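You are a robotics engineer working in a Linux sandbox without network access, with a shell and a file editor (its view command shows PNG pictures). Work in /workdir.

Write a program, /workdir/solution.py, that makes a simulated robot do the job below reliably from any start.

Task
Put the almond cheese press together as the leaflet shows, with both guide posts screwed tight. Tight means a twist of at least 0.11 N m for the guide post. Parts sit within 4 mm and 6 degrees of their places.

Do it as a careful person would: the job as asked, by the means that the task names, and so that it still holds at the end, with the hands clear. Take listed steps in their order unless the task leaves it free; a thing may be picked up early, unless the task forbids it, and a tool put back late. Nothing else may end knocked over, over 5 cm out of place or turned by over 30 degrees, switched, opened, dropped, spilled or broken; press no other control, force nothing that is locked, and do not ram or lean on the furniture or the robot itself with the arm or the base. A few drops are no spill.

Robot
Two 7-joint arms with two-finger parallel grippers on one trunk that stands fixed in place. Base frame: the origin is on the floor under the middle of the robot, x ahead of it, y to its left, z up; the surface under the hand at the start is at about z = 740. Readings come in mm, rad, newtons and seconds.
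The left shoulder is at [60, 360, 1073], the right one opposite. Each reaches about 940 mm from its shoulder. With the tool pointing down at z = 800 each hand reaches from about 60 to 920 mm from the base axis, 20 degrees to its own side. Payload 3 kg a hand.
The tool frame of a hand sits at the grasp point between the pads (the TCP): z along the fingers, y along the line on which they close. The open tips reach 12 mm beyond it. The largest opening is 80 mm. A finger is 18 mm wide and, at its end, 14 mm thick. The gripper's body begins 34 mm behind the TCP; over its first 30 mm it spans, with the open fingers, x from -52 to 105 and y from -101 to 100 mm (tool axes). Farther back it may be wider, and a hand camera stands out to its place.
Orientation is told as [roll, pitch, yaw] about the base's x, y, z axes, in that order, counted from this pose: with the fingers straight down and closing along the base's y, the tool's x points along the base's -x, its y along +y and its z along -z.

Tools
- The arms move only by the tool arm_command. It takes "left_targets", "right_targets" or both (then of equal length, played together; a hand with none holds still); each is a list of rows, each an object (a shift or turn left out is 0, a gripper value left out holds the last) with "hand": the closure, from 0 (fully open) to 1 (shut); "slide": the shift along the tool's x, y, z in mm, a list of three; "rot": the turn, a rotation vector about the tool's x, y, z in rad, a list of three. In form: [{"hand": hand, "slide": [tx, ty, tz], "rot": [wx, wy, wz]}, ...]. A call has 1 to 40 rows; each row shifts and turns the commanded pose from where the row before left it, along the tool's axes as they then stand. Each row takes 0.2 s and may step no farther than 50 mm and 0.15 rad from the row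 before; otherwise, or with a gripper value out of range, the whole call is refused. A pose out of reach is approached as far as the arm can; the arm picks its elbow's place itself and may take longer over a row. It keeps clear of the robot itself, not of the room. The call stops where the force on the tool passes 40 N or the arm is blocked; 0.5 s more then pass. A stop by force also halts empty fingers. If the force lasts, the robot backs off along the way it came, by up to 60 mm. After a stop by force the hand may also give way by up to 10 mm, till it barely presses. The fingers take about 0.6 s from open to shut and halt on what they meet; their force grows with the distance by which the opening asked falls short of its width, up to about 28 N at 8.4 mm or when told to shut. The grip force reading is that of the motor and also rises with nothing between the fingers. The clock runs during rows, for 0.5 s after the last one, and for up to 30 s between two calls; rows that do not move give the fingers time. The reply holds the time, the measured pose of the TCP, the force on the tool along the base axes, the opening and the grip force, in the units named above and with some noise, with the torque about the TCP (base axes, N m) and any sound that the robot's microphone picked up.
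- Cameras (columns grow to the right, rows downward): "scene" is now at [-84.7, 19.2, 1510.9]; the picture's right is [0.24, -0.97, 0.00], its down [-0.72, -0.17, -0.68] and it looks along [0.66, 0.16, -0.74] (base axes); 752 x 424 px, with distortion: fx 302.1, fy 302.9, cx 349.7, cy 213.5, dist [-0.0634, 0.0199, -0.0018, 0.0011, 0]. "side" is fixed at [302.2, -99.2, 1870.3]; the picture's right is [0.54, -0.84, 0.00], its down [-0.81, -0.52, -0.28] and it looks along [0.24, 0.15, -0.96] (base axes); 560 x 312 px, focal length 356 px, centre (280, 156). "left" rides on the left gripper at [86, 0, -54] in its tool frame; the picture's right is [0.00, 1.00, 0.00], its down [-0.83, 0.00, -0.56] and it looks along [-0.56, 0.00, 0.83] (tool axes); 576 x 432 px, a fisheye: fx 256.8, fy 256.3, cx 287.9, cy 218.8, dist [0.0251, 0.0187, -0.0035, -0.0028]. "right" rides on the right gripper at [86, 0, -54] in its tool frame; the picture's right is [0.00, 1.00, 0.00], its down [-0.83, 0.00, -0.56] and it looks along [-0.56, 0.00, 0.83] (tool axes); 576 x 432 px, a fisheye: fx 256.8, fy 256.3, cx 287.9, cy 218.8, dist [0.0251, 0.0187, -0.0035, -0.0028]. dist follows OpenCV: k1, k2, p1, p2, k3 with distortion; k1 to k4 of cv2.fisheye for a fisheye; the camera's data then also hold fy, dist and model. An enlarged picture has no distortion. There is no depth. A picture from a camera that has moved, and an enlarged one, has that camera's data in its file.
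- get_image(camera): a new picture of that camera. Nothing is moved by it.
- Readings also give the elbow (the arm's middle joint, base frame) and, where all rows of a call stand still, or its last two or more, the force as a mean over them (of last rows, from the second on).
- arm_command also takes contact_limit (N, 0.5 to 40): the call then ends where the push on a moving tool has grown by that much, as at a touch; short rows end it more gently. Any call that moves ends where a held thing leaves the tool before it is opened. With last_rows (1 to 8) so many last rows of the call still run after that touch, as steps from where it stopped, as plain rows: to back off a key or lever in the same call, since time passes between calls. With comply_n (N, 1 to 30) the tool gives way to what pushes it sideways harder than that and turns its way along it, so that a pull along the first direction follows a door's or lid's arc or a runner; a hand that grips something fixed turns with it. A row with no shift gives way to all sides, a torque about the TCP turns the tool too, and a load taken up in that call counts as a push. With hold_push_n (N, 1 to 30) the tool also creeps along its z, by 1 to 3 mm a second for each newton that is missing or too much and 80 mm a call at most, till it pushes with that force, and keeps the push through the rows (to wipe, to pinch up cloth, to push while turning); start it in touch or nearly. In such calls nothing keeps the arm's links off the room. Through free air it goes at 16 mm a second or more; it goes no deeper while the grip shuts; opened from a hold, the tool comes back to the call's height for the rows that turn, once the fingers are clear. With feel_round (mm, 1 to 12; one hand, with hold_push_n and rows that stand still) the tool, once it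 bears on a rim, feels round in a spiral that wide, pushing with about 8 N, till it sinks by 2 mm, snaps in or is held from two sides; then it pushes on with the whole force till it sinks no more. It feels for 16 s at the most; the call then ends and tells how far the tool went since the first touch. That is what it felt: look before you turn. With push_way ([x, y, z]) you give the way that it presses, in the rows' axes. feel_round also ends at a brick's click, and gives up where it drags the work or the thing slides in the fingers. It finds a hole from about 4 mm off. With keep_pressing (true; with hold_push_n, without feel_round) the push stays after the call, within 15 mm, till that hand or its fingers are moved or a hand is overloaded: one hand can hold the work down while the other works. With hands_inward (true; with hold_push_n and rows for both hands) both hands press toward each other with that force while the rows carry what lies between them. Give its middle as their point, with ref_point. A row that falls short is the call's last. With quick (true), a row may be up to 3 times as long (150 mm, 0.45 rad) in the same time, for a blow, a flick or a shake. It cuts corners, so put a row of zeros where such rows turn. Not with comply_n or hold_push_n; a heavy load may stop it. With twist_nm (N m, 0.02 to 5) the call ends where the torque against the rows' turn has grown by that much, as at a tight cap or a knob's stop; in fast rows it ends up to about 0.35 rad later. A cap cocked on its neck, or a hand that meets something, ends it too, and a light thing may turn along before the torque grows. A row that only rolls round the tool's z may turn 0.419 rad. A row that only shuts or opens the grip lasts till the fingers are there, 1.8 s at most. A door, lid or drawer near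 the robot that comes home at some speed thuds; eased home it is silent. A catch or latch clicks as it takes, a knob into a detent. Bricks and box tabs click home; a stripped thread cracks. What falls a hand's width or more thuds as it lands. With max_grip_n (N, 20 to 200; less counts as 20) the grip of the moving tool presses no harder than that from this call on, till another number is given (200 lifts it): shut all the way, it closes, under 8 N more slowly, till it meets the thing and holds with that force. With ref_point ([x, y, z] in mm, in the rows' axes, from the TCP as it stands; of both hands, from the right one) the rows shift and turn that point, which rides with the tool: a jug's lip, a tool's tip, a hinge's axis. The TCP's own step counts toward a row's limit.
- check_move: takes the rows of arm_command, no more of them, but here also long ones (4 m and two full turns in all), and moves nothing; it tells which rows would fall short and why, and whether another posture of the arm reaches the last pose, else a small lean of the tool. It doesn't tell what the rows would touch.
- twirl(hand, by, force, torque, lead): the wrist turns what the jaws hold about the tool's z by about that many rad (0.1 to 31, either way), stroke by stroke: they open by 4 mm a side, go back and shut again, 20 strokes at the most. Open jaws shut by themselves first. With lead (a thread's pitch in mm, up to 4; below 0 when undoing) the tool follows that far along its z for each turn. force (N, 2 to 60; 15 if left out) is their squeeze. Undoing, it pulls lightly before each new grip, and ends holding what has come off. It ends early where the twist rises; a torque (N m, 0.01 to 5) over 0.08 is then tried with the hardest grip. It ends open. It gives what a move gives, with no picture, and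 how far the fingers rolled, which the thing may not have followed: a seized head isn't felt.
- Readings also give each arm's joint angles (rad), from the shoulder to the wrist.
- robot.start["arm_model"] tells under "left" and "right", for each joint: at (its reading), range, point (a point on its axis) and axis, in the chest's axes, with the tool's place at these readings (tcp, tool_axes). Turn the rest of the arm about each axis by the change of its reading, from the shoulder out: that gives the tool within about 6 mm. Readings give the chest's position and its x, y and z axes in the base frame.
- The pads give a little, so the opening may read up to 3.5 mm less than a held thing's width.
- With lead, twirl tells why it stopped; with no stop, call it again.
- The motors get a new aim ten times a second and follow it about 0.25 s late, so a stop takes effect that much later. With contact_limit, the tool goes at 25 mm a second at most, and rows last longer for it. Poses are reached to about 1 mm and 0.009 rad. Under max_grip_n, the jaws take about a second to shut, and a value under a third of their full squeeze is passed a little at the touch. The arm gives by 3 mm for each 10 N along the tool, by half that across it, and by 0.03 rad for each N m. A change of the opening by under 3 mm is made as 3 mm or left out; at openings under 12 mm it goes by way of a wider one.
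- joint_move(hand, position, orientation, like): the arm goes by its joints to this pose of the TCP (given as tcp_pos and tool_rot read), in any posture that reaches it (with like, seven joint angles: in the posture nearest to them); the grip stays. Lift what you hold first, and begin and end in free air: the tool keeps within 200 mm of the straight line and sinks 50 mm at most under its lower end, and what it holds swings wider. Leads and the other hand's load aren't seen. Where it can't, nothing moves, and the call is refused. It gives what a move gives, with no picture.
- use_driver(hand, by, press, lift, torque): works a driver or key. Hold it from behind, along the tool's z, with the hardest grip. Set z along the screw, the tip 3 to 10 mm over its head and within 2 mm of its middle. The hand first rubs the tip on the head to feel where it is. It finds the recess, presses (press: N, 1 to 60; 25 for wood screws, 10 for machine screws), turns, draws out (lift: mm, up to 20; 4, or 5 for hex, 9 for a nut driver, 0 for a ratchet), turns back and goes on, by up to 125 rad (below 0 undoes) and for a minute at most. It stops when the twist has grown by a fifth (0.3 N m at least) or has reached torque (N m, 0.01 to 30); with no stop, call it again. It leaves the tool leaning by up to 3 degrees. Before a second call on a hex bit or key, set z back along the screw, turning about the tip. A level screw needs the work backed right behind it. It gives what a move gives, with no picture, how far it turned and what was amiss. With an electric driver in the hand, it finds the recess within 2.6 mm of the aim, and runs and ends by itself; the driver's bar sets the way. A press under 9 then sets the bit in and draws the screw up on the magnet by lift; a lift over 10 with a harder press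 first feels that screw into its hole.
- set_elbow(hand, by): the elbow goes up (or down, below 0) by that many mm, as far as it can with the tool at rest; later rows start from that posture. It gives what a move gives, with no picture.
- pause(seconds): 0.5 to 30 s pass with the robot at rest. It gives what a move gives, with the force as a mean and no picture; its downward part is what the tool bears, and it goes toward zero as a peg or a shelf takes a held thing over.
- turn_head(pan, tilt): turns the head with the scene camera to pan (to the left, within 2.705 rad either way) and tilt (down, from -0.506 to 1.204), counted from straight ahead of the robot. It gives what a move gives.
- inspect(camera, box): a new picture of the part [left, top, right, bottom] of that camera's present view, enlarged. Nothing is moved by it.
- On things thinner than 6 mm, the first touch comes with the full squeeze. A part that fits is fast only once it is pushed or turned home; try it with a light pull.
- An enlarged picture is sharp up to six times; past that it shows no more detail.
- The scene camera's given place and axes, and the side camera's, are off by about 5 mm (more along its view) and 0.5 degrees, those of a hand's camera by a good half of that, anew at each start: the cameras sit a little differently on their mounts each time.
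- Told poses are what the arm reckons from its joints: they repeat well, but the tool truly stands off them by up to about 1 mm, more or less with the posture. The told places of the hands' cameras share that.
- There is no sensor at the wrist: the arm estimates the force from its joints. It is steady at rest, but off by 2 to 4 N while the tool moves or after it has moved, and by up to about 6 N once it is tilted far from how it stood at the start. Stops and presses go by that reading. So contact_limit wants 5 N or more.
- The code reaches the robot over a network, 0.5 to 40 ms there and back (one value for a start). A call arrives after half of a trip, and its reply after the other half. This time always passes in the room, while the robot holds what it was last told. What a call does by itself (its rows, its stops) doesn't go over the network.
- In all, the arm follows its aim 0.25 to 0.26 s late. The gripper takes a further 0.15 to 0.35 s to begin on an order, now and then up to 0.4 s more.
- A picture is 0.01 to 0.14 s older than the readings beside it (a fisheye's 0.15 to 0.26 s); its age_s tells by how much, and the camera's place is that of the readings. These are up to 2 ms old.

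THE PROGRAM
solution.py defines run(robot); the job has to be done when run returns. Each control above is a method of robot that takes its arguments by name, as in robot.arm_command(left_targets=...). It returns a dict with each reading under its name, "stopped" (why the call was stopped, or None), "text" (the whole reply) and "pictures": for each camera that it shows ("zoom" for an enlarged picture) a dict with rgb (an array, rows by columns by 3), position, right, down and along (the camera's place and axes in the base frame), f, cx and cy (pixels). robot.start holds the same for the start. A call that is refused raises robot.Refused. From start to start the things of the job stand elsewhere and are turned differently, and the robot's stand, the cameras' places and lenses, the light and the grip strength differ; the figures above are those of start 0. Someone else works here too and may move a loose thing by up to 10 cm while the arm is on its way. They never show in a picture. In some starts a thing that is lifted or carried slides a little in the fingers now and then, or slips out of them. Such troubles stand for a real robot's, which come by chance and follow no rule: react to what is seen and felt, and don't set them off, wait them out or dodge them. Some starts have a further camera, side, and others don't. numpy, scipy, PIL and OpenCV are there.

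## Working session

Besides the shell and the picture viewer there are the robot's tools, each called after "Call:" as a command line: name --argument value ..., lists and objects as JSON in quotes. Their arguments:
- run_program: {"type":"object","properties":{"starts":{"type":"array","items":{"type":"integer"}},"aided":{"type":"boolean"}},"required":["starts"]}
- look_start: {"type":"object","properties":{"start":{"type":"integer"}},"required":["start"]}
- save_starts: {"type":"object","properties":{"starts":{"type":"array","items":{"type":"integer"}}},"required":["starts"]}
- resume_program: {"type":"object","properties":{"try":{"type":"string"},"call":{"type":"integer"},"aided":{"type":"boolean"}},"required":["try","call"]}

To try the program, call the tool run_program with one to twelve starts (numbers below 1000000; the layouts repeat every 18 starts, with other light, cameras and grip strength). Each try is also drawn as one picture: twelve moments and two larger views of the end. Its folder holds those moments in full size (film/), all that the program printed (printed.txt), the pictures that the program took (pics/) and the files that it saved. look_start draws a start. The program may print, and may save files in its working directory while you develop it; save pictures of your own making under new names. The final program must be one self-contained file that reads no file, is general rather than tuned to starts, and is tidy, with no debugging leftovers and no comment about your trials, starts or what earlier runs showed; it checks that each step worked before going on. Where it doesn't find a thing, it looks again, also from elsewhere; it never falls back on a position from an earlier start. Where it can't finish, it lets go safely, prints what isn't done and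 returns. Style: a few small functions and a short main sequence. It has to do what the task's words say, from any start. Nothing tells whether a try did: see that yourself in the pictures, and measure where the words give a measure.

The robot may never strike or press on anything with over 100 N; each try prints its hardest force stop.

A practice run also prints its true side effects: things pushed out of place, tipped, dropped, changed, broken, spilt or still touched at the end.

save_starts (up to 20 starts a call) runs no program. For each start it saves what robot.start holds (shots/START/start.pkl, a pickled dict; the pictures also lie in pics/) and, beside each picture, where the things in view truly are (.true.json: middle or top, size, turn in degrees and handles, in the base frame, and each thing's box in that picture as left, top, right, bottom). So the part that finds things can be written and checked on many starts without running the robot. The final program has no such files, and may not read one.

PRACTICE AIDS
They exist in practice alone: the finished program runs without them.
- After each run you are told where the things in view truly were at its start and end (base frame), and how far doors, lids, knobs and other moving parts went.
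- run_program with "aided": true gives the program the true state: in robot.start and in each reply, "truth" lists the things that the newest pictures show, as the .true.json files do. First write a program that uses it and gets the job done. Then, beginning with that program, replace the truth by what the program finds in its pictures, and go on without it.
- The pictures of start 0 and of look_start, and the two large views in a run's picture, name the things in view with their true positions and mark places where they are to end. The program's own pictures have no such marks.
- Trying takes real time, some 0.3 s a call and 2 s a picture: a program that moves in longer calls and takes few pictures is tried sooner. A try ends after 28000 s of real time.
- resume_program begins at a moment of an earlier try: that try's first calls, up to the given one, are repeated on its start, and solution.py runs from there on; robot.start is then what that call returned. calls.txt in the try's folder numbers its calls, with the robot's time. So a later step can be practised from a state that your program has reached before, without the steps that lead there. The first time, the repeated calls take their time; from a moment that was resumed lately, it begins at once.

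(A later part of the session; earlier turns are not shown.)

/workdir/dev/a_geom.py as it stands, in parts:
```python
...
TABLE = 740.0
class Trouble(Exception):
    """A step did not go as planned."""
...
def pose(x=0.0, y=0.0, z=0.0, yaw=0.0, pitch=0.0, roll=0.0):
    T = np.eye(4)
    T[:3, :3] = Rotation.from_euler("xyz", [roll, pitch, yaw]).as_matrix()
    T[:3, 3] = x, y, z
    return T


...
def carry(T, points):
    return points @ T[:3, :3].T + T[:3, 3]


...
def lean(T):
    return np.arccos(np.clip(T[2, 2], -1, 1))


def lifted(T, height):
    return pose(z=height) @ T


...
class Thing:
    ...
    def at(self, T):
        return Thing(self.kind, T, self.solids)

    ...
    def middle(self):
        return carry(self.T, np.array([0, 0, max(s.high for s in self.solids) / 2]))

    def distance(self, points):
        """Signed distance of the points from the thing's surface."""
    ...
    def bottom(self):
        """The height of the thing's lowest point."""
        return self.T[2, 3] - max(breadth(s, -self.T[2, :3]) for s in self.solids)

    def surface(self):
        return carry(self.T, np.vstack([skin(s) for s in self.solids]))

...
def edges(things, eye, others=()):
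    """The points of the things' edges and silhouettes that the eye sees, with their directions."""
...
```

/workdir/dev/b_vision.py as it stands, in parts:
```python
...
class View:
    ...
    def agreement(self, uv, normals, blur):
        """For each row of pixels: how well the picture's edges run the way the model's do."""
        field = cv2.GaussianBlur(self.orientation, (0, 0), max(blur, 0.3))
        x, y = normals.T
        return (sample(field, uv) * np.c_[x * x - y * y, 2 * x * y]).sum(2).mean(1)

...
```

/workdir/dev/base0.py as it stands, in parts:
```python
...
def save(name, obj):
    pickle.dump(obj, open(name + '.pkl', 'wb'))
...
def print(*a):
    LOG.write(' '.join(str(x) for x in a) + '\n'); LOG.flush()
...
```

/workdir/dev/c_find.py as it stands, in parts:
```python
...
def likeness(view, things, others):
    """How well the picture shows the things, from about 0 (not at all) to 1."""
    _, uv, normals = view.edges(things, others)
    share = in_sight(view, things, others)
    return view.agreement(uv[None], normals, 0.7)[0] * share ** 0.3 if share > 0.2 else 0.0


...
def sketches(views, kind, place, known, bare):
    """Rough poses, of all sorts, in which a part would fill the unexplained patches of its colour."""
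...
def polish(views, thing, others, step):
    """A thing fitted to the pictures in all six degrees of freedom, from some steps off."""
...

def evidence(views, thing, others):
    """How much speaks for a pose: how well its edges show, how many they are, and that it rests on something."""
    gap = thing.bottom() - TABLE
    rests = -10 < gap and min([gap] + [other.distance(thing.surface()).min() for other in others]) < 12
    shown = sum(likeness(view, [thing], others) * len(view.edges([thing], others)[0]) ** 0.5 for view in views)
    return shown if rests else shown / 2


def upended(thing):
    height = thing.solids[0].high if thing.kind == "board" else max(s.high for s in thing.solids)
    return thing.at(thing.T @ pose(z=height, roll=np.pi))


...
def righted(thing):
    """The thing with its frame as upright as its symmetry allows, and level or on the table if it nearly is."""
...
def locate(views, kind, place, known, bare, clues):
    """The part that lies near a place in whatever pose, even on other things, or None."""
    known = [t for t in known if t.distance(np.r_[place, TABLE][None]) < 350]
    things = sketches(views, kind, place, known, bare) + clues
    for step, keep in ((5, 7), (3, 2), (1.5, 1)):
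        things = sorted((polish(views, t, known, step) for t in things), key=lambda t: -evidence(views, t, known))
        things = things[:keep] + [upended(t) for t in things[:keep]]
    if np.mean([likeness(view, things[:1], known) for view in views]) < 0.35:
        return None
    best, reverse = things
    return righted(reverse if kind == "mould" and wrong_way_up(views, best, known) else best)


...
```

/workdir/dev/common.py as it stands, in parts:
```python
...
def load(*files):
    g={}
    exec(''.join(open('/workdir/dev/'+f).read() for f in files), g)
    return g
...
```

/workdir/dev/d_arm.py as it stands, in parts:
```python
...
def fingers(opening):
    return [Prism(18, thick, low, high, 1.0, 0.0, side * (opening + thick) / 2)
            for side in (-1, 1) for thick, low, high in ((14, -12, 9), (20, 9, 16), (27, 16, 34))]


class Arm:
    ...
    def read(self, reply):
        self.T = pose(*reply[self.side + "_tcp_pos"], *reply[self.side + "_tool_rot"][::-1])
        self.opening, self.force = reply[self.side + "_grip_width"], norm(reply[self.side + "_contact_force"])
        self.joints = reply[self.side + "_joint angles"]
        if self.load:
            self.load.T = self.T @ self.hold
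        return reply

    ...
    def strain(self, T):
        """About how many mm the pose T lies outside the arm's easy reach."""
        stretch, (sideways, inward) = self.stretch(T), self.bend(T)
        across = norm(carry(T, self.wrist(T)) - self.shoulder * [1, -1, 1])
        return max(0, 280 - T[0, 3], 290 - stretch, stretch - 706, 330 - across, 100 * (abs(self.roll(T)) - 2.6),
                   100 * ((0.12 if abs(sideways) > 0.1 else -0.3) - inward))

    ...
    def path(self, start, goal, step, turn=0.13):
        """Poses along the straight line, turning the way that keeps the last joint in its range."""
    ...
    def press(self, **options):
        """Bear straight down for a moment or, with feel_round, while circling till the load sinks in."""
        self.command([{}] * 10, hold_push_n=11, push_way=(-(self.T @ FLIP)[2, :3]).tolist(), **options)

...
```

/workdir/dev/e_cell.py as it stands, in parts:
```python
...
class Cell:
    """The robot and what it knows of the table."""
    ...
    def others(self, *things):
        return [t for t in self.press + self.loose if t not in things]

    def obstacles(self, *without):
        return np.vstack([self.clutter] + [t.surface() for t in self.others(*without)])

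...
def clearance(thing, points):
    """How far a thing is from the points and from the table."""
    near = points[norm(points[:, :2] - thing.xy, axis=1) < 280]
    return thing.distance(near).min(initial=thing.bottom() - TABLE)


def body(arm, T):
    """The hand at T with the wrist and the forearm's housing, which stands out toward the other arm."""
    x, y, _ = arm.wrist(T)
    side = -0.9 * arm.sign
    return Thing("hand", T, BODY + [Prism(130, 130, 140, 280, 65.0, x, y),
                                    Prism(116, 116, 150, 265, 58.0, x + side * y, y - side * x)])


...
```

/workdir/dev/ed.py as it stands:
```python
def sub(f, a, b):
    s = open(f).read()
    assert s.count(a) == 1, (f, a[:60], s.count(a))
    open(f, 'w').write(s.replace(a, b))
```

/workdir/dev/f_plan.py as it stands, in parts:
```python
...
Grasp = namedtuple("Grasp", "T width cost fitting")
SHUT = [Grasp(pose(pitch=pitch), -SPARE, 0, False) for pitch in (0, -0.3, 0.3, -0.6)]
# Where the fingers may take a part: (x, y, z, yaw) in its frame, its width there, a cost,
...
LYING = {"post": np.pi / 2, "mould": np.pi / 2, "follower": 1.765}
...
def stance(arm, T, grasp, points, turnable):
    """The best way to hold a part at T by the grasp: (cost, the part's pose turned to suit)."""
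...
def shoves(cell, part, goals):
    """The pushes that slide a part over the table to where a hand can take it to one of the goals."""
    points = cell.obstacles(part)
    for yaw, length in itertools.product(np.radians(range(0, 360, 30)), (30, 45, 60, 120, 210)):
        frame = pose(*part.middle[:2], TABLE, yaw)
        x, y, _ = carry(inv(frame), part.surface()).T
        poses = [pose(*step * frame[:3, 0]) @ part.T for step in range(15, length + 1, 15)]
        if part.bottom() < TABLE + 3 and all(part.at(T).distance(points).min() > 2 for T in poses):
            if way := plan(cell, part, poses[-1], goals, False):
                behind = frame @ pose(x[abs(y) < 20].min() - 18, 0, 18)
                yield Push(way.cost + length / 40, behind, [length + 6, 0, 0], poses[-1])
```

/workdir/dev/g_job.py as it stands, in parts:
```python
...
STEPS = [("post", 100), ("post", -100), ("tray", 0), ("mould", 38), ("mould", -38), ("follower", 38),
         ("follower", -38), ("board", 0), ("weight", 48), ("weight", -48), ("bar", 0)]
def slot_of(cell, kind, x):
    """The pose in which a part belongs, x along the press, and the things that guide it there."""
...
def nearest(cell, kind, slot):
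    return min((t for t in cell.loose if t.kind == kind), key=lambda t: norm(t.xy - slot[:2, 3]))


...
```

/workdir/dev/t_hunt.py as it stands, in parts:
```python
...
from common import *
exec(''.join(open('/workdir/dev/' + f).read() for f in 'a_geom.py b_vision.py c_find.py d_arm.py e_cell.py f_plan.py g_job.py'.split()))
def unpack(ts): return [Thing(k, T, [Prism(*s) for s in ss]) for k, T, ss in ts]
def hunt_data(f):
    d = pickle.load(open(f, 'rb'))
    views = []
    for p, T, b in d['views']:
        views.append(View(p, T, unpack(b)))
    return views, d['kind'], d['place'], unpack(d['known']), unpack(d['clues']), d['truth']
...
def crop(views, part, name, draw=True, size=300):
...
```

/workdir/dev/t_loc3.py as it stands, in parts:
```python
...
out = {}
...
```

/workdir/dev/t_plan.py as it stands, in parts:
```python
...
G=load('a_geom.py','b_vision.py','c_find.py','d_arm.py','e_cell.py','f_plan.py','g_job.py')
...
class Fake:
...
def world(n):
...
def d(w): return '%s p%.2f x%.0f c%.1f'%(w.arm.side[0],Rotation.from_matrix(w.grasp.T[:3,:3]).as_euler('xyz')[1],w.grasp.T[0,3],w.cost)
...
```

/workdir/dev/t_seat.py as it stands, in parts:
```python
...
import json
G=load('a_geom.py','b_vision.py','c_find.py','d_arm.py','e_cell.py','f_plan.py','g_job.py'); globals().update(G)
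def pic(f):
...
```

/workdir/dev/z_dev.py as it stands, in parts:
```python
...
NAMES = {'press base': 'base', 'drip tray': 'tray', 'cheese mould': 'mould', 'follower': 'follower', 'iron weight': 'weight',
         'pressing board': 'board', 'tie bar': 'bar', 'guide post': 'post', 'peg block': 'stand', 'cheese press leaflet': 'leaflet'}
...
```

```bash
cd /workdir/dev; python3 - <<'E'
from ed import sub
sub('c_find.py', '''def evidence(views, thing, others):
    """How much speaks for a pose: how well its edges show, how many they are, and that it rests on something."""
    gap = thing.bottom() - TABLE
    rests = -10 < gap and min([gap] + [other.distance(thing.surface()).min() for other in others]) < 12
    shown = sum(likeness(view, [thing], others) * len(view.edges([thing], others)[0]) ** 0.5 for view in views)
    return shown if rests else shown / 2
''', '''def support(view, things):
    """How many of the things' edge points the picture bears out."""
    _, uv, normals = view.edges(things) if things else ((), (), ())
    return view.agreement(uv[None], normals, 0.7)[0] * len(uv) if len(uv) else 0.0


def judge(views, thing, others, explained):
    """A pose's likeness beyond the support that the others have without it, and all that speaks for it:
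    that likeness, the number of its edges, and that it rests on something."""
    counts = np.array([len(view.edges([thing], others)[0]) for view in views])
    gains = np.array([support(view, others + [thing]) for view in views]) - explained
    merits = np.minimum([likeness(view, [thing], others) for view in views], gains / counts.clip(1))
    gap = thing.bottom() - TABLE
    rests = -10 < gap and min([gap] + [other.distance(thing.surface()).min() for other in others]) < 12
    return merits.mean(), merits @ np.sqrt(counts) * (1 if rests else 0.5)
''')
sub('c_find.py', '''    things = sketches(views, kind, place, known, bare) + clues
    for step, keep in ((5, 7), (3, 2), (1.5, 1)):
        things = sorted((polish(views, t, known, step) for t in things), key=lambda t: -evidence(views, t, known))
        things = things[:keep] + [upended(t) for t in things[:keep]]
    if np.mean([likeness(view, things[:1], known) for view in views]) < 0.35:
        return None
    best, reverse = things
''', '''    explained = [support(view, known) for view in views]
    things = sketches(views, kind, place, known, bare) + clues
    for step, keep in ((5, 7), (3, 2), (1.5, 1)):
        things = [polish(views, t, known, step) for t in things]
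        things.sort(key=lambda t: -judge(views, t, known, explained)[1])
        things = things[:keep] + [upended(t) for t in things[:keep]]
    best, reverse = things
    if judge(views, best, known, explained)[0] < 0.35:
        return None
''')
E
cat > t_loc6.py <<'E'
from t_hunt import *
B = {**pickle.load(open('/tmp/best0.pkl', 'rb')), **pickle.load(open('/tmp/best1.pkl', 'rb'))}
F = {**pickle.load(open('/tmp/false0.pkl', 'rb')), **pickle.load(open('/tmp/false1.pkl', 'rb'))}
last = []
_judge = judge
def judge(*a):
    last.append(_judge(*a)); return last[-1]
jobs, n102 = [], 0
for f in sorted(B):
    if '014_start102' in f or '014_start110' in f or '014_start104' in f:
        n102 += 1
        if n102 % 6: continue
    jobs.append((f, None))
jobs += [(f, k) for f, k in sorted(F) if '040_' not in f]
for f, kind in jobs[int(sys.argv[1])::2]:
    views, k0, place, known, clues, truth = hunt_data(f)
    bare = pickle.load(open(f, 'rb')).get('bare', np.array([[x, y, 740.] for x in (300, 1000) for y in (-440, 640)]))
    if kind: known = known + [righted(Thing(k0, B[f]))]; clues = []
    t0 = time.process_time(); a = locate(views, kind or k0, place, known, bare, clues); t = time.process_time() - t0
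    if a:
        q = min([q for q in truth if NAMES.get(q['name']) == a.kind] or [dict(centre=[0, 0, 0], tilt=-1)], key=lambda q: norm(a.middle - q['centre']))
        r = 'err %.0f tilt %.0f true %d' % (norm(a.middle - q['centre']), np.degrees(lean(a.T)), q['tilt'])
    else: r = 'None'
    print('ABSENT' if kind else 'REAL', '%.2f' % last[-1][0], f[14:-4], kind or k0, len(views), 'views %.0fs' % t, r, flush=True)
E
for s in 0 1; do OMP_NUM_THREADS=1 OPENBLAS_NUM_THREADS=1 python3 t_loc6.py $s > /tmp/l6_$s.txt 2>&1 & done; wait; cat /tmp/l6_*.txt | wc -l; grep -h REAL /tmp/l6_*.txt | sort; grep -hv REAL /tmp/l6_*.txt | sort -r | head -14
```

```text
10
    print('ABSENT' if kind else 'REAL', '%.2f' % last[-1][0], f[14:-4], kind or k0, len(views), 'views %.0fs' % t, r, flush=True)
    print('ABSENT' if kind else 'REAL', '%.2f' % last[-1][0], f[14:-4], kind or k0, len(views), 'views %.0fs' % t, r, flush=True)
Traceback (most recent call last):
Traceback (most recent call last):
IndexError: list index out of range
IndexError: list index out of range
  File "/workdir/dev/t_loc6.py", line 24, in <module>
  File "/workdir/dev/t_loc6.py", line 24, in <module>
                                                 ~~~~^^^^
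                                                 ~~~~^^^^
```

```bash
cd /workdir/dev; sed -i 's/^jobs, n102 = \[\], 0/import t_hunt; t_hunt.judge = judge\njobs, n102 = [], 0/' t_loc6.py
for s in 0 1; do OMP_NUM_THREADS=1 OPENBLAS_NUM_THREADS=1 python3 t_loc6.py $s > /tmp/l6_$s.txt 2>&1 & done; wait; cat /tmp/l6_*.txt | wc -l; grep -h REAL /tmp/l6_*.txt | sort; grep -hv REAL /tmp/l6_*.txt | sort -r | head -14
```

```text
Still running in the background as job /tmp/bash_jobs.1000/9709056d80e9 (pid 12321).
```

```bash
cat /tmp/l6_0.txt /tmp/l6_1.txt
```

```text
REAL 0.76 012_start13/hunt040 post 6 views 16s err 1 tilt 90 true 90
REAL 0.89 013_start11/hunt027 board 1 views 5s err 1 tilt 0 true 0
REAL 0.61 013_start15/hunt037 post 6 views 18s err 1 tilt 95 true 95
REAL 0.75 014_start100/hunt144 board 1 views 6s err 5 tilt 0 true 0
REAL 0.84 014_start102/hunt171 board 6 views 26s err 1 tilt 0 true 0
REAL 0.85 014_start102/hunt228 board 6 views 27s err 1 tilt 0 true 0
REAL 0.85 014_start104/hunt024 board 6 views 29s err 1 tilt 0 true 0
REAL 0.56 014_start105/hunt104 mould 6 views 23s err 2 tilt 8 true 7
REAL 0.81 014_start105/hunt146 mould 6 views 27s err 2 tilt 73 true 73
REAL 0.71 014_start106/hunt139 follower 6 views 23s err 1 tilt 0 true 0
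REAL 0.89 014_start107/hunt197 board 1 views 6s err 1 tilt 0 true 0
REAL 0.84 014_start111/hunt024 board 6 views 33s err 2 tilt 0 true 0
REAL 0.72 019_start103/hunt111 follower 6 views 22s err 2 tilt 0 true 0
REAL 0.86 019_start107/hunt074 mould 6 views 28s err 1 tilt 0 true 0
REAL 0.77 019_start109/hunt107 follower 6 views 26s err 1 tilt 0 true 0
REAL 0.85 019_start112/hunt029 board 6 views 35s err 0 tilt 0 true 0
REAL 0.87 019_start113/hunt089 mould 6 views 23s err 1 tilt 0 true 0
REAL 0.69 019_start113/hunt118 follower 6 views 20s err 2 tilt 101 true 101
REAL 0.59 019_start115/hunt057 post 6 views 27s err 1 tilt 0 true 0
REAL 0.77 019_start115/hunt156 weight 6 views 22s err 1 tilt 0 true 0
REAL 0.62 020_start115/hunt070 tray 6 views 22s err 1 tilt 0 true 0
REAL 0.67 020_start117/hunt082 mould 6 views 22s err 1 tilt 179 true 180
REAL 0.87 020_start121/hunt076 mould 6 views 23s err 1 tilt 0 true 0
REAL 0.53 020_start122/hunt105 follower 6 views 22s err 1 tilt 85 true 84
REAL 0.67 021_start117/hunt004 mould 6 views 20s err 1 tilt 179 true 180
REAL 0.59 022_start103/hunt039 post 6 views 21s err 2 tilt 0 true 0
REAL 0.77 013_start10/hunt037 post 6 views 22s err 2 tilt 90 true 90
REAL 0.53 013_start13/hunt037 post 6 views 21s err 1 tilt 0 true 0
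REAL 0.87 014_start100/hunt140 board 1 views 6s err 2 tilt 0 true 0
REAL 0.64 014_start101/hunt119 mould 6 views 23s err 2 tilt 7 true 6
REAL 0.84 014_start102/hunt198 board 6 views 27s err 1 tilt 0 true 0
REAL 0.85 014_start102/hunt255 board 6 views 28s err 1 tilt 0 true 0
REAL 0.68 014_start104/hunt167 follower 6 views 25s err 1 tilt 100 true 101
REAL 0.57 014_start105/hunt122 mould 6 views 22s err 2 tilt 8 true 6
REAL 0.78 014_start105/hunt215 follower 6 views 26s err 1 tilt 0 true 0
REAL 0.57 014_start107/hunt104 mould 6 views 25s err 3 tilt 7 true 6
REAL 0.65 014_start110/hunt087 tray 6 views 16s err 2 tilt 0 true 0
REAL 0.61 014_start111/hunt135 mould 6 views 24s err 2 tilt 7 true 6
REAL 0.79 019_start105/hunt089 follower 6 views 24s err 1 tilt 0 true 0
REAL 0.73 019_start107/hunt100 follower 6 views 27s err 1 tilt 0 true 0
REAL 0.77 019_start110/hunt026 board 6 views 29s err 0 tilt 0 true 0
REAL 0.85 019_start112/hunt089 mould 6 views 25s err 2 tilt 0 true 0
REAL 0.67 019_start113/hunt117 follower 6 views 17s err 1 tilt 101 true 101
REAL 0.92 019_start113/hunt180 bar 6 views 21s err 0 tilt 0 true 180
REAL 0.64 019_start115/hunt069 tray 6 views 22s err 2 tilt 0 true 0
REAL 0.92 019_start115/hunt175 bar 6 views 29s err 0 tilt 0 true 0
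REAL 0.67 020_start115/hunt105 follower 6 views 22s err 1 tilt 99 true 101
REAL 0.77 020_start117/hunt230 follower 6 views 22s err 1 tilt 0 true 0
REAL 0.76 020_start121/hunt138 weight 6 views 20s err 1 tilt 0 true 0
REAL 0.75 020_start123/hunt099 follower 6 views 17s err 1 tilt 0 true 0
REAL 0.76 022_start100/hunt039 post 6 views 18s err 1 tilt 90 true 90
REAL 0.78 022_start104/hunt039 post 6 views 17s err 1 tilt 90 true 90
```

```bash
cat /tmp/l6_*.txt | wc -l; ps aux | grep t_loc6 | head -3; grep -h REAL /tmp/l6_*.txt | grep "02[2-4]_\|03._\|040_" | sort; grep -hv REAL /tmp/l6_*.txt | sort -r | head -12
```

```text
163
agent    12869  0.0  0.0   4320  2640 ?        S    06:03   0:00 grep t_loc6
REAL 0.07 040_start241/hunt007 post 6 views 13s None
REAL 0.07 040_start241/hunt024 post 6 views 27s None
REAL 0.07 040_start241/hunt028 post 6 views 20s None
REAL 0.09 040_start241/hunt016 post 6 views 20s None
REAL 0.14 040_start241/hunt008 post 6 views 17s None
REAL 0.14 040_start241/hunt026 post 6 views 22s None
REAL 0.15 040_start241/hunt017 post 6 views 16s None
REAL 0.15 040_start241/hunt022 post 6 views 23s None
REAL 0.15 040_start241/hunt027 post 6 views 16s None
REAL 0.16 040_start241/hunt025 post 6 views 18s None
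REAL 0.22 040_start241/hunt023 post 6 views 18s None
REAL 0.23 040_start241/hunt010 post 6 views 15s None
REAL 0.28 040_start241/hunt009 post 6 views 13s None
REAL 0.59 022_start103/hunt039 post 6 views 21s err 2 tilt 0 true 0
REAL 0.60 022_start107/hunt041 post 6 views 19s err 1 tilt 0 true 0
REAL 0.61 022_start106/hunt039 post 6 views 22s err 2 tilt 0 true 0
REAL 0.61 024_start100/hunt040 post 6 views 23s err 1 tilt 90 true 90
REAL 0.61 038_start230/hunt007 weight 6 views 23s err 1 tilt 90 true 90
REAL 0.61 040_start241/hunt062 post 6 views 29s err 1 tilt 0 true 0
REAL 0.62 034_start216/hunt007 weight 6 views 21s err 2 tilt 0 true 0
REAL 0.62 037_start230/hunt007 weight 6 views 23s err 1 tilt 89 true 90
REAL 0.64 033_start216/hunt007 weight 6 views 22s err 2 tilt 0 true 0
REAL 0.65 024_start100/hunt008 post 6 views 14s err 1 tilt 90 true 90
REAL 0.66 038_start230/hunt093 weight 6 views 18s err 2 tilt 89 true 90
REAL 0.67 035_start127/hunt065 tray 6 views 18s err 1 tilt 0 true 0
REAL 0.71 024_start100/hunt044 post 6 views 27s err 1 tilt 90 true 90
REAL 0.71 038_start230/hunt034 weight 6 views 19s err 1 tilt 90 true 90
REAL 0.71 038_start230/hunt070 weight 6 views 20s err 1 tilt 0 true 180
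REAL 0.72 037_start230/hunt011 weight 6 views 22s err 1 tilt 0 true 0
REAL 0.72 038_start230/hunt011 weight 6 views 21s err 2 tilt 0 true 0
REAL 0.73 023_start100/hunt004 post 6 views 18s err 2 tilt 89 true 90
REAL 0.73 038_start230/hunt046 weight 6 views 20s err 1 tilt 0 true 0
REAL 0.74 038_start230/hunt038 weight 6 views 20s err 1 tilt 0 true 0
REAL 0.74 038_start230/hunt058 weight 6 views 18s err 1 tilt 0 true 0
REAL 0.74 038_start230/hunt109 weight 6 views 20s err 1 tilt 0 true 0
REAL 0.75 024_start100/hunt004 post 6 views 19s err 1 tilt 89 true 90
REAL 0.75 038_start230/hunt097 weight 6 views 19s err 3 tilt 0 true 0
REAL 0.76 022_start100/hunt039 post 6 views 18s err 1 tilt 90 true 90
REAL 0.76 038_start230/hunt023 weight 6 views 21s err 1 tilt 0 true 0
REAL 0.78 022_start104/hunt039 post 6 views 17s err 1 tilt 90 true 90
REAL 0.78 035_start216/hunt099 follower 6 views 24s err 1 tilt 0 true 0
REAL 0.78 038_start230/hunt082 weight 6 views 22s err 1 tilt 0 true 180
REAL 0.78 040_start241/hunt029 post 6 views 15s err 0 tilt 90 true 90
REAL 0.86 035_start126/hunt081 mould 6 views 21s err 1 tilt 0 true 0
REAL 0.87 035_start129/hunt080 mould 6 views 23s err 1 tilt 0 true 0
REAL 0.88 035_start125/hunt107 board 6 views 20s err 1 tilt 0 true 0
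REAL 0.92 035_start131/hunt153 bar 6 views 23s err 0 tilt 0 true 0
REAL 0.94 035_start131/hunt143 bar 6 views 20s err 0 tilt 0 true 0
ABSENT 0.60 013_start11/hunt027 post 1 views 4s err 795 tilt 111 true 0
ABSENT 0.42 013_start15/hunt037 post 6 views 21s err 234 tilt 87 true 95
ABSENT 0.37 013_start11/hunt027 mould 1 views 2s err 400 tilt 110 true 0
ABSENT 0.31 014_start105/hunt104 post 6 views 28s None
ABSENT 0.30 020_start123/hunt099 post 6 views 23s None
ABSENT 0.30 020_start117/hunt082 post 6 views 26s None
ABSENT 0.28 022_start104/hunt039 follower 6 views 19s None
ABSENT 0.28 020_start117/hunt082 bar 6 views 22s None
ABSENT 0.28 014_start105/hunt104 weight 6 views 22s None
ABSENT 0.24 021_start117/hunt004 post 6 views 27s None
ABSENT 0.24 019_start105/hunt089 post 6 views 26s None
ABSENT 0.23 020_start122/hunt105 board 6 views 32s None
```

```bash
cd /workdir/dev; python3 - <<'E'
from ed import sub
sub('c_find.py', "if judge(views, best, known, explained)[0] < 0.35:", "if judge(views, best, known, explained)[0] < 0.4:")
sub('c_find.py', '''    """A pose's likeness beyond the support that the others have without it, and all that speaks for it:
    that likeness, the number of its edges, and that it rests on something."""
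''', '''    """A pose's likeness, leaving out the edges that the others have explained, and its merit.

    The merit also grows with the number of its edges, and if it rests on something.
    """
''')
sub('c_find.py', "    merits = np.minimum([likeness(view, [thing], others) for view in views], gains / counts.clip(1))", "    shown = np.minimum([likeness(view, [thing], others) for view in views], gains / counts.clip(1))")
sub('c_find.py', "return merits.mean(), merits @ np.sqrt(counts) * (1 if rests else 0.5)", "return shown.mean(), shown @ np.sqrt(counts) * (1 if rests else 0.5)")
E
cd /workdir/runs/039_start240; ls pics | grep scene.png | tr '\n' ' '; python3 - <<'E'
from PIL import Image, ImageDraw
import glob,os
fs=sorted([f for f in glob.glob('pics/*_scene.png')], key=lambda f:int(os.path.basename(f).split('_')[0]))[2:8]
o=Image.new('RGB',(752*2,424*3))
for j,f in enumerate(fs):
    i=Image.open(f).convert('RGB').crop((240,100,616,312)).resize((752,424),Image.LANCZOS); ImageDraw.Draw(i).text((4,4),f,fill='yellow'); o.paste(i,((j%2)*752,(j//2)*424))
o.save('/tmp/m240.png')
E
```

```text
000_scene.png 014_scene.png 066_scene.png 424_scene.png 448_scene.png 460_scene.png 725_scene.png 
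```

View /tmp/m240.png

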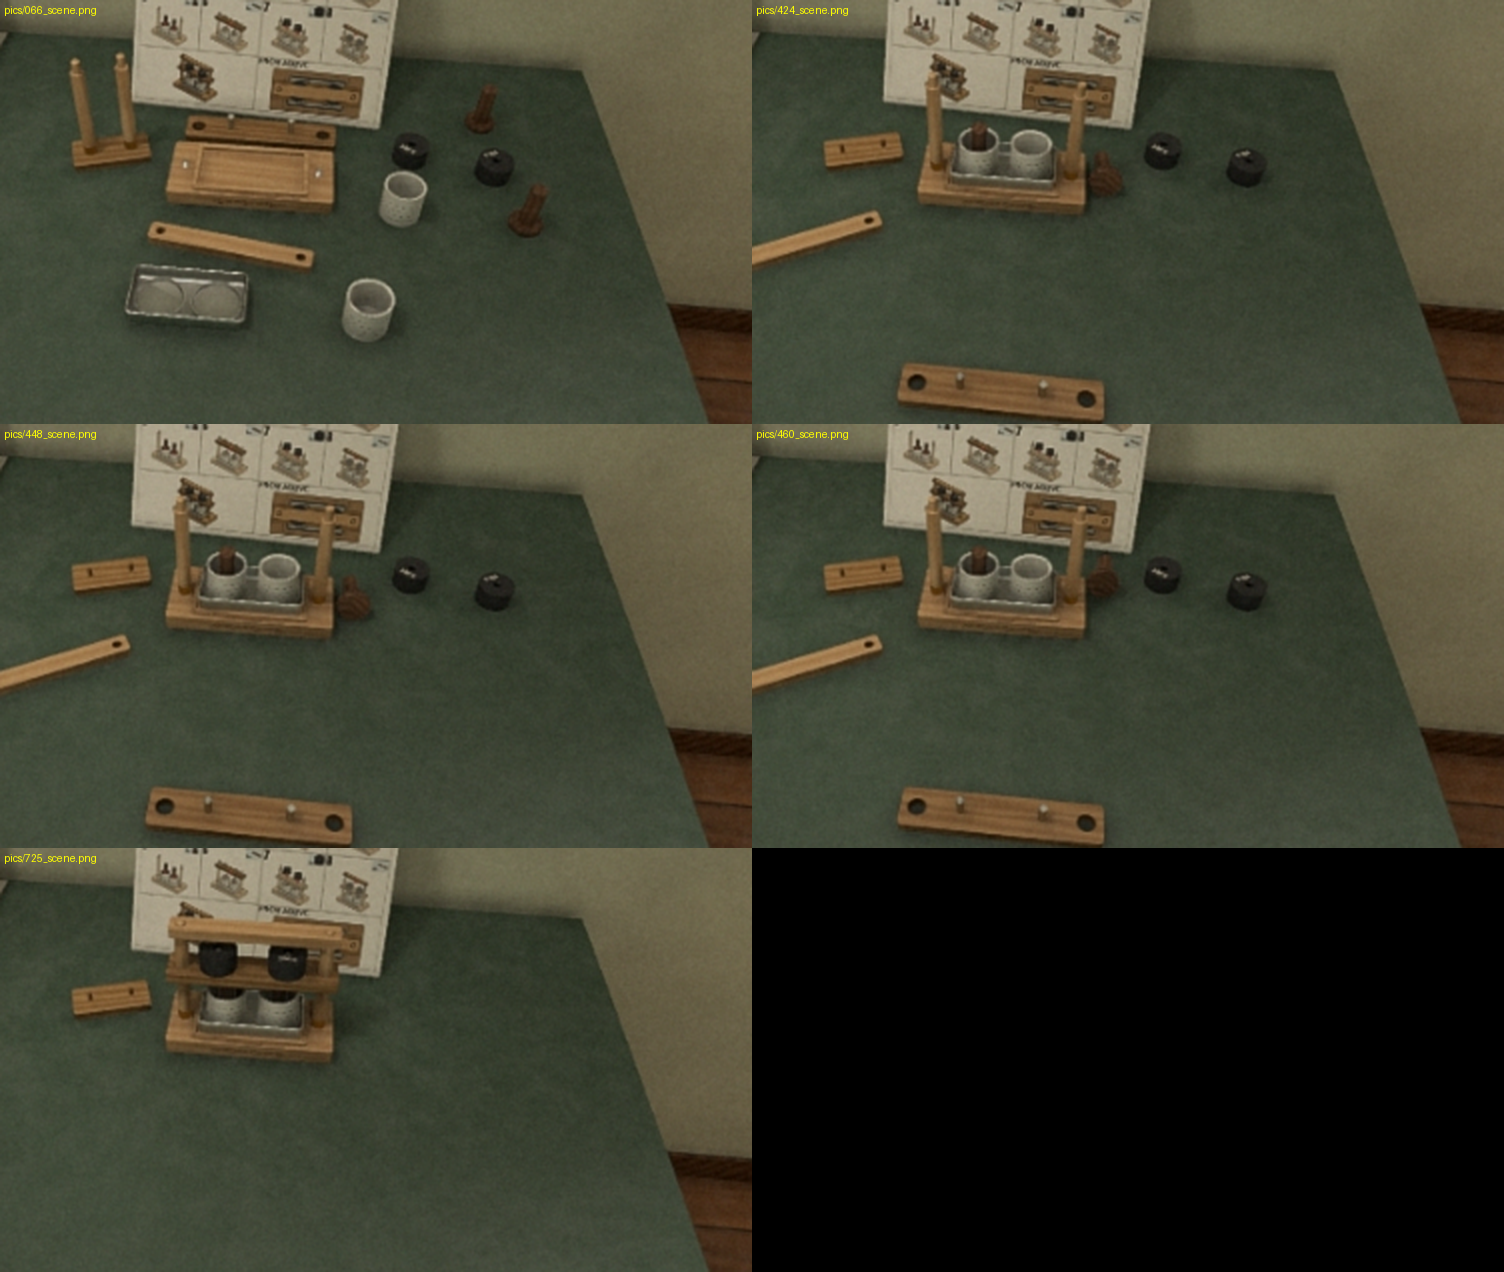

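```bash
cd /workdir/dev; cat /tmp/bash_jobs.1000/9709056d80e9/rc; pkill -f t_loc6.py; cat > t_touch.py <<'E'
import t_plan as P
from t_plan import *
rng=np.random.default_rng(int(sys.argv[1]))
def ytake(cell,part,way):
    P.out.append('%s[%s]'%(part.kind[:3],d(way))); cell.cur=part
def ypush(cell,part,pushes):
    options=[]; o=list(pushes)
    for option, arm, tips in itertools.product(o, cell.arms, SHUT):
        shift = pose(*option.frame[:3, :3] @ option.stroke)
        points = np.vstack([cell.obstacles(), carry(inv(shift), cell.obstacles(part))])
        cost, start = stance(arm, option.frame, tips, points, True)
        if start is not None: options.append((cost + option.cost, option))
    P.out.append('PUSH%d/%d'%(len(options),len(o)))
    if not options: raise Trouble('no push')
    part.T=min(options,key=lambda p:p[0])[1].outcome
G['take']=ytake; G['push']=ypush
cases=[('follower',1),('mould',1),('weight',0),('follower',0),('mould',0),('post',1),('weight',1)]
for it in range(int(sys.argv[2])):
    n=int(rng.integers(18)); kind,lying=cases[it%len(cases)]; P.out=[]
    G['nearest']=nearest; c=world(n); base=c.press[0]
    for k in ('board','bar'): G['prepare'](c,k,0,True)
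    skip=1
    for k,x in STEPS:
        if k==kind:
            if not skip: break
            skip=0
        slot=slot_of(c,k,x)[0]; p=nearest(c,k,slot); c.loose.remove(p); p.T=slot; c.press.append(p)
    P.out=[]
    slot=slot_of(c,kind,x)[0]; p=nearest(c,kind,slot)
    while True:
        a=rng.uniform(-np.pi,np.pi); u=np.array([np.cos(a),np.sin(a)])
        if u[0]>0.4: continue
        T=pose(*base.xy+300*u,0,rng.uniform(-np.pi,np.pi),LYING.get(kind,np.pi/2)*lying); T=lifted(T,TABLE-p.at(T).bottom())
        gap=rng.uniform(-1,2)
        while base.distance(p.at(T).surface()).min()>gap: T=pose(*-0.5*u)@T
        if all(o.distance(p.at(T).surface()).min()>2 for o in c.loose if o is not p): break
    p.T=T; t0=time.time(); xy=p.middle[:2]-base.xy
    G['nearest']=lambda *a:p
    try: G['prepare'](c,kind,x)
    except Trouble as e: P.out.append('FAIL %s'%e)
    print(n,kind,lying,'at %.0f %.0f yaw %.0f'%(*xy,np.degrees(np.arctan2(T[1,2],T[0,2]))),'%.0fs'%(time.time()-t0),' '.join(P.out),flush=True)
E
for s in 1 2; do OMP_NUM_THREADS=1 OPENBLAS_NUM_THREADS=1 python3 t_touch.py $s 21 > /tmp/touch$s.txt 2>&1 & done; wait; cat /tmp/touch[12].txt
```

```text
8 follower 1 at -99 -4 yaw -128 10s fol[l p-0.90 x-8 c17.3] @500,250
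9 mould 1 at 76 -140 yaw -28 24s mou[r p1.20 x5 c24.4] @600,-200 mou[r p-0.75 x0 c13.1] @525,350
4 weight 0 at -85 -15 yaw 0 0s 
7 follower 0 at -36 147 yaw 0 0s 
17 mould 0 at -45 -150 yaw 0 0s 
2 post 1 at 110 -139 yaw -5 34s PUSH0/0 FAIL no push
13 weight 1 at 38 151 yaw 15 17s PUSH2/2 PUSH0/13 FAIL no push
17 follower 1 at -101 -96 yaw 169 57s fol[r p1.34 x5 c26.5] @500,50 fol[r p-0.90 x-8 c17.0] @500,50
5 mould 1 at -4 163 yaw 41 6s mou[l p-0.75 x0 c14.5] @500,-200
2 weight 0 at -82 -21 yaw 0 0s 
6 follower 0 at -82 109 yaw 0 0s 
1 mould 0 at -86 135 yaw 0 0s 
17 post 1 at -72 96 yaw -111 32s pos[r p1.50 x10 c27.6] @450,-175 pos[r p-0.90 x-8 c14.2] @475,75
13 weight 1 at -64 -138 yaw -151 7s PUSH4/2 PUSH0/0 FAIL no push
12 follower 1 at -97 124 yaw -10 57s fol[l p-1.34 x-5 c28.0] @550,50 fol[l p-0.90 x-8 c16.9] @500,50
15 mould 1 at -95 17 yaw 52 27s mou[l p-1.50 x-10 c24.2] @375,175 mou[l p-0.75 x0 c11.3] @350,125
7 weight 0 at 30 -149 yaw 0 17s PUSH0/18 FAIL no push
15 follower 0 at -53 147 yaw 0 0s 
0 mould 0 at -107 83 yaw 0 0s 
8 post 1 at -97 54 yaw 62 32s pos[l p1.50 x10 c31.6] @650,325 pos[l p-0.90 x-8 c16.2] @525,25
17 weight 1 at -83 93 yaw 58 1s PUSH6/2
15 follower 1 at 47 -163 yaw 113 50s fol[r p-1.34 x-10 c31.8] @475,-100 fol[r p-0.90 x-8 c17.3] @550,-25
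4 mould 1 at 45 -165 yaw 57 27s mou[r p-1.49 x0 c23.6] @400,275 mou[l p-0.75 x0 c11.6] @500,-150
4 weight 0 at -81 17 yaw 0 0s 
2 follower 0 at -59 -142 yaw 0 0s 
12 mould 0 at -25 152 yaw 0 0s 
16 post 1 at 20 180 yaw -141 35s pos[l p-1.50 x-10 c30.3] @475,-200 pos[r p-0.90 x-8 c14.5] @575,-75
17 weight 1 at -85 95 yaw 65 1s PUSH6/2
3 follower 1 at -95 138 yaw -22 66s fol[l p-1.34 x-5 c27.9] @500,-25 fol[l p-0.90 x-8 c16.9] @500,50
7 mould 1 at -53 -160 yaw -144 5s mou[l p-0.75 x0 c11.4] @650,-75
11 weight 0 at 48 153 yaw 0 7s wei[l p0.45 x1 c10.1] @500,50
5 follower 0 at -82 14 yaw 0 1s 
15 mould 0 at -52 -147 yaw 0 0s 
14 post 1 at -143 -62 yaw -173 33s pos[r p1.19 x9 c36.0] @450,150 pos[l p-0.90 x-8 c14.3] @450,100
10 weight 1 at -79 -73 yaw -18 1s PUSH0/2 FAIL no push
11 follower 1 at -83 71 yaw 90 90s PUSH0/20 FAIL no push
11 mould 1 at -90 -8 yaw -98 27s mou[r p1.35 x10 c24.3] @375,175 mou[l p-0.75 x0 c11.2] @550,0
17 weight 0 at -85 -23 yaw 0 0s 
9 follower 0 at -32 146 yaw 0 0s 
8 mould 0 at -74 140 yaw 0 0s 
0 post 1 at -75 -99 yaw -40 37s pos[r p1.35 x10 c31.4] @450,-200 pos[r p-0.75 x-7 c15.8] @350,150
14 weight 1 at 65 -145 yaw 41 17s PUSH3/2 PUSH0/12 FAIL no pushcat: /tmp/bash_jobs.1000/9709056d80e9/rc: No such file or directory
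```

```bash
cd /workdir/dev; cp f_plan.py /tmp/f_plan_before.py; python3 - <<'E'
from ed import sub
sub('f_plan.py', "for pitch in (0, -0.3, 0.3, -0.6)]", "for pitch in (0, -0.3, 0.3, -0.6, -0.9)]")
sub('f_plan.py', '''    points = cell.obstacles(part)
    for yaw, length in''', '''    points = cell.obstacles(part)
    least = min(2, part.distance(points).min() - 2)
    for yaw, length in''')
sub('f_plan.py', "all(part.at(T).distance(points).min() > 2 for T in poses)", "all(part.at(T).distance(points).min() > least for T in poses)")
s=open('t_touch.py').read()
s=s.replace("    p.T=T; t0=time.time()", "    if len(sys.argv)>3 and str(it) not in sys.argv[3].split(','): continue\n    p.T=T; t0=time.time()")
s=s.replace("print(n,kind,lying,", "print('#%d'%it,n,kind,lying,")
open('t_touch.py','w').write(s)
E
export OMP_NUM_THREADS=1 OPENBLAS_NUM_THREADS=1; python3 t_touch.py 1 21 5,6,13,16 > /tmp/touch1.txt 2>&1 & python3 t_touch.py 2 21 13,14,20 > /tmp/touch2.txt 2>&1; wait; cat /tmp/touch[12].txt; grep -n "pitch" f_plan.py | head
```

```text
#5 2 post 1 at 110 -139 yaw -5 37s PUSH0/0 FAIL no push
#6 13 weight 1 at 38 151 yaw 15 27s PUSH2/2 PUSH0/22 FAIL no push
#13 13 weight 1 at -64 -138 yaw -151 60s PUSH4/2 PUSH0/28 FAIL no push
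#16 7 weight 0 at 30 -149 yaw 0 19s PUSH0/20 FAIL no push
#13 10 weight 1 at -79 -73 yaw -18 1s PUSH0/2 FAIL no push
#14 11 follower 1 at -83 71 yaw 90 158s PUSH2/24 fol[l p1.34 x0 c28.7] @550,0 fol[r p-0.90 x-8 c16.6] @500,50
#20 14 weight 1 at 65 -145 yaw 41 17s PUSH3/2 PUSH0/12 FAIL no push
7:SHUT = [Grasp(pose(pitch=pitch), -SPARE, 0, False) for pitch in (0, -0.3, 0.3, -0.6, -0.9)]
29:    options = [Grasp(pose(*place, pitch) @ pose(z=back), width, cost + 3 * abs(pitch) + back / 3,
30:                     most is not None and abs(pitch) <= most and not back)
31:               for place, width, cost, most in HOLDS[kind] for pitch in 0.15 * np.array(slants) for back in backs]
```

```bash
cd /workdir/dev; python3 - <<'E'
s=open('t_touch.py').read()
s=s.replace("    if not options: raise Trouble('no push')", "    if not options: pickle.dump(([(t.kind,t.T) for t in cell.press],[(t.kind,t.T) for t in cell.loose],cell.loose.index(part),cell.clutter,cell.bare),open('/tmp/case_%s_%d.pkl'%(sys.argv[1],it),'wb')); raise Trouble('no push')")
open('t_touch.py','w').write(s)
E
export OMP_NUM_THREADS=1 OPENBLAS_NUM_THREADS=1; python3 t_touch.py 1 21 5,6,13,16 > /tmp/touch1.txt 2>&1 & python3 t_touch.py 2 21 13,20 > /tmp/touch2.txt 2>&1; wait
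cat > t_case.py <<'E'
from t_plan import *
import collections
def case(f):
    pr,lo,i,cl,bare=pickle.load(open(f,'rb')); c=Cell(Fake(0)); c.press=[Thing(*t) for t in pr]; c.loose=[Thing(*t) for t in lo]; c.clutter,c.bare=cl,bare
    return c,c.loose[i]
if __name__=='__main__':
  for f in sorted(glob.glob('/tmp/case_*.pkl')):
    c,p=case(f); print(f,p.kind,p.middle.round(),'lean %.1f'%lean(p.T),'base',c.press[0].xy, 'near',[(t.kind,int(t.distance(p.surface()).min())) for t in c.others(p) if t.distance(p.surface()).min()<70])
    pts=c.obstacles(p); res=[]
    for arm in c.arms:
      for pitch in np.arange(-1.2,1.21,0.15):
        for yaw in np.radians(range(0,360,15)):
          for z in (19,22,25):
            hand=pose(*p.middle[:2],TABLE+z,yaw)@pose(pitch=pitch)
            room=clearance(body(arm,hand),pts); tr=clearance(Thing('hand',hand,fingers(68)),pts)
            if room>3 and tr>1: res.append((max(arm.strain(hand),arm.strain(lifted(hand,60))),arm.side,round(pitch,2),int(np.degrees(yaw)),z,int(room),int(tr)))
    print('   ',len(res),[(round(r[0]),)+r[1:] for r in sorted(res)[:8]])
E
python3 t_case.py | sed 's/np.float64//g'
```

```text
/tmp/case_1_13.pkl weight [676.  33. 756.] lean 0.0 base [703. 150.] near [('base', -10), ('post', 0), ('tray', 13), ('mould', 27), ('follower', 32)]
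    0 []
/tmp/case_1_16.pkl weight [796.  24. 756.] lean 0.0 base [766. 173.] near [('base', 0), ('post', 21), ('tray', 46), ('mould', 59), ('follower', 64)]
    75 [(0, 'right', (-0.6), 75, 22, 5, 4), (0, 'right', (-0.6), 75, 25, 8, 4), (0, 'right', (-0.45), 75, 19, 11, 3), (0, 'right', (-0.45), 75, 22, 9, 3), (0, 'right', (-0.45), 75, 25, 8, 5), (2, 'right', (0.9), 255, 25, 11, 2), (2, 'right', (0.9), 255, 22, 9, 4), (2, 'right', (0.9), 255, 19, 7, 4)]
/tmp/case_1_5.pkl post [806. -47. 750.] lean 1.6 base [696.  92.] near [('base', 1), ('post', 26), ('weight', 18), ('mould', 48)]
    36 [(0, 'right', (-0.6), 75, 22, 5, 3), (0, 'right', (-0.6), 75, 25, 8, 4), (0, 'right', (-0.45), 90, 22, 5, 7), (0, 'right', (-0.45), 90, 25, 7, 9), (0, 'right', (0.45), 270, 22, 5, 7), (0, 'right', (0.45), 270, 25, 7, 9), (15, 'right', (0.6), 255, 22, 3, 3), (15, 'right', (0.6), 255, 25, 5, 4)]
/tmp/case_1_6.pkl weight [700. 290. 756.] lean 0.0 base [703. 150.] near [('base', -8), ('post', 3), ('tray', 36), ('mould', 46), ('follower', 51), ('stand', 40)]
    14 [(0, 'left', (-0.6), 270, 22, 5, 5), (0, 'left', (-0.6), 270, 25, 8, 6), (0, 'left', (-0.45), 270, 19, 4, 4), (0, 'left', (-0.45), 270, 22, 4, 5), (0, 'left', (0.9), 90, 22, 3, 5), (0, 'left', (0.9), 90, 25, 5, 3), (0, 'left', (1.05), 90, 25, 3, 3), (195, 'right', (-0.45), 270, 22, 4, 5)]
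/tmp/case_2_13.pkl weight [577.  89. 767.] lean 1.6 base [656. 162.] near [('base', 0), ('post', 58), ('tray', 17), ('mould', 29), ('follower', 33), ('board', 66)]
    79 [(0, 'left', (-0.3), 345, 19, 8, 1), (0, 'left', (-0.3), 345, 22, 11, 1), (0, 'left', (-0.3), 345, 25, 14, 2), (0, 'left', (-0.15), 0, 19, 10, 5), (0, 'left', (-0.15), 0, 22, 11, 8), (0, 'left', (-0.15), 0, 25, 11, 11), (0, 'left', (-0.15), 14, 19, 11, 2), (0, 'left', (-0.15), 14, 22, 11, 2)]
/tmp/case_2_20.pkl weight [800.  51. 756.] lean 0.0 base [703. 168.] near [('base', 15), ('post', 63), ('tray', 47), ('mould', 69)]
    261 [(67, 'right', (-0.45), 119, 25, 18, 7), (67, 'right', (0.45), 300, 25, 18, 7), (68, 'right', (-0.45), 119, 22, 15, 5), (68, 'right', (0.45), 300, 22, 15, 5), (68, 'right', (-0.45), 119, 19, 13, 4), (68, 'right', (0.45), 300, 19, 13, 4), (73, 'right', (0.6), 300, 25, 33, 7), (73, 'right', (-0.6), 119, 25, 8, 7)]
```

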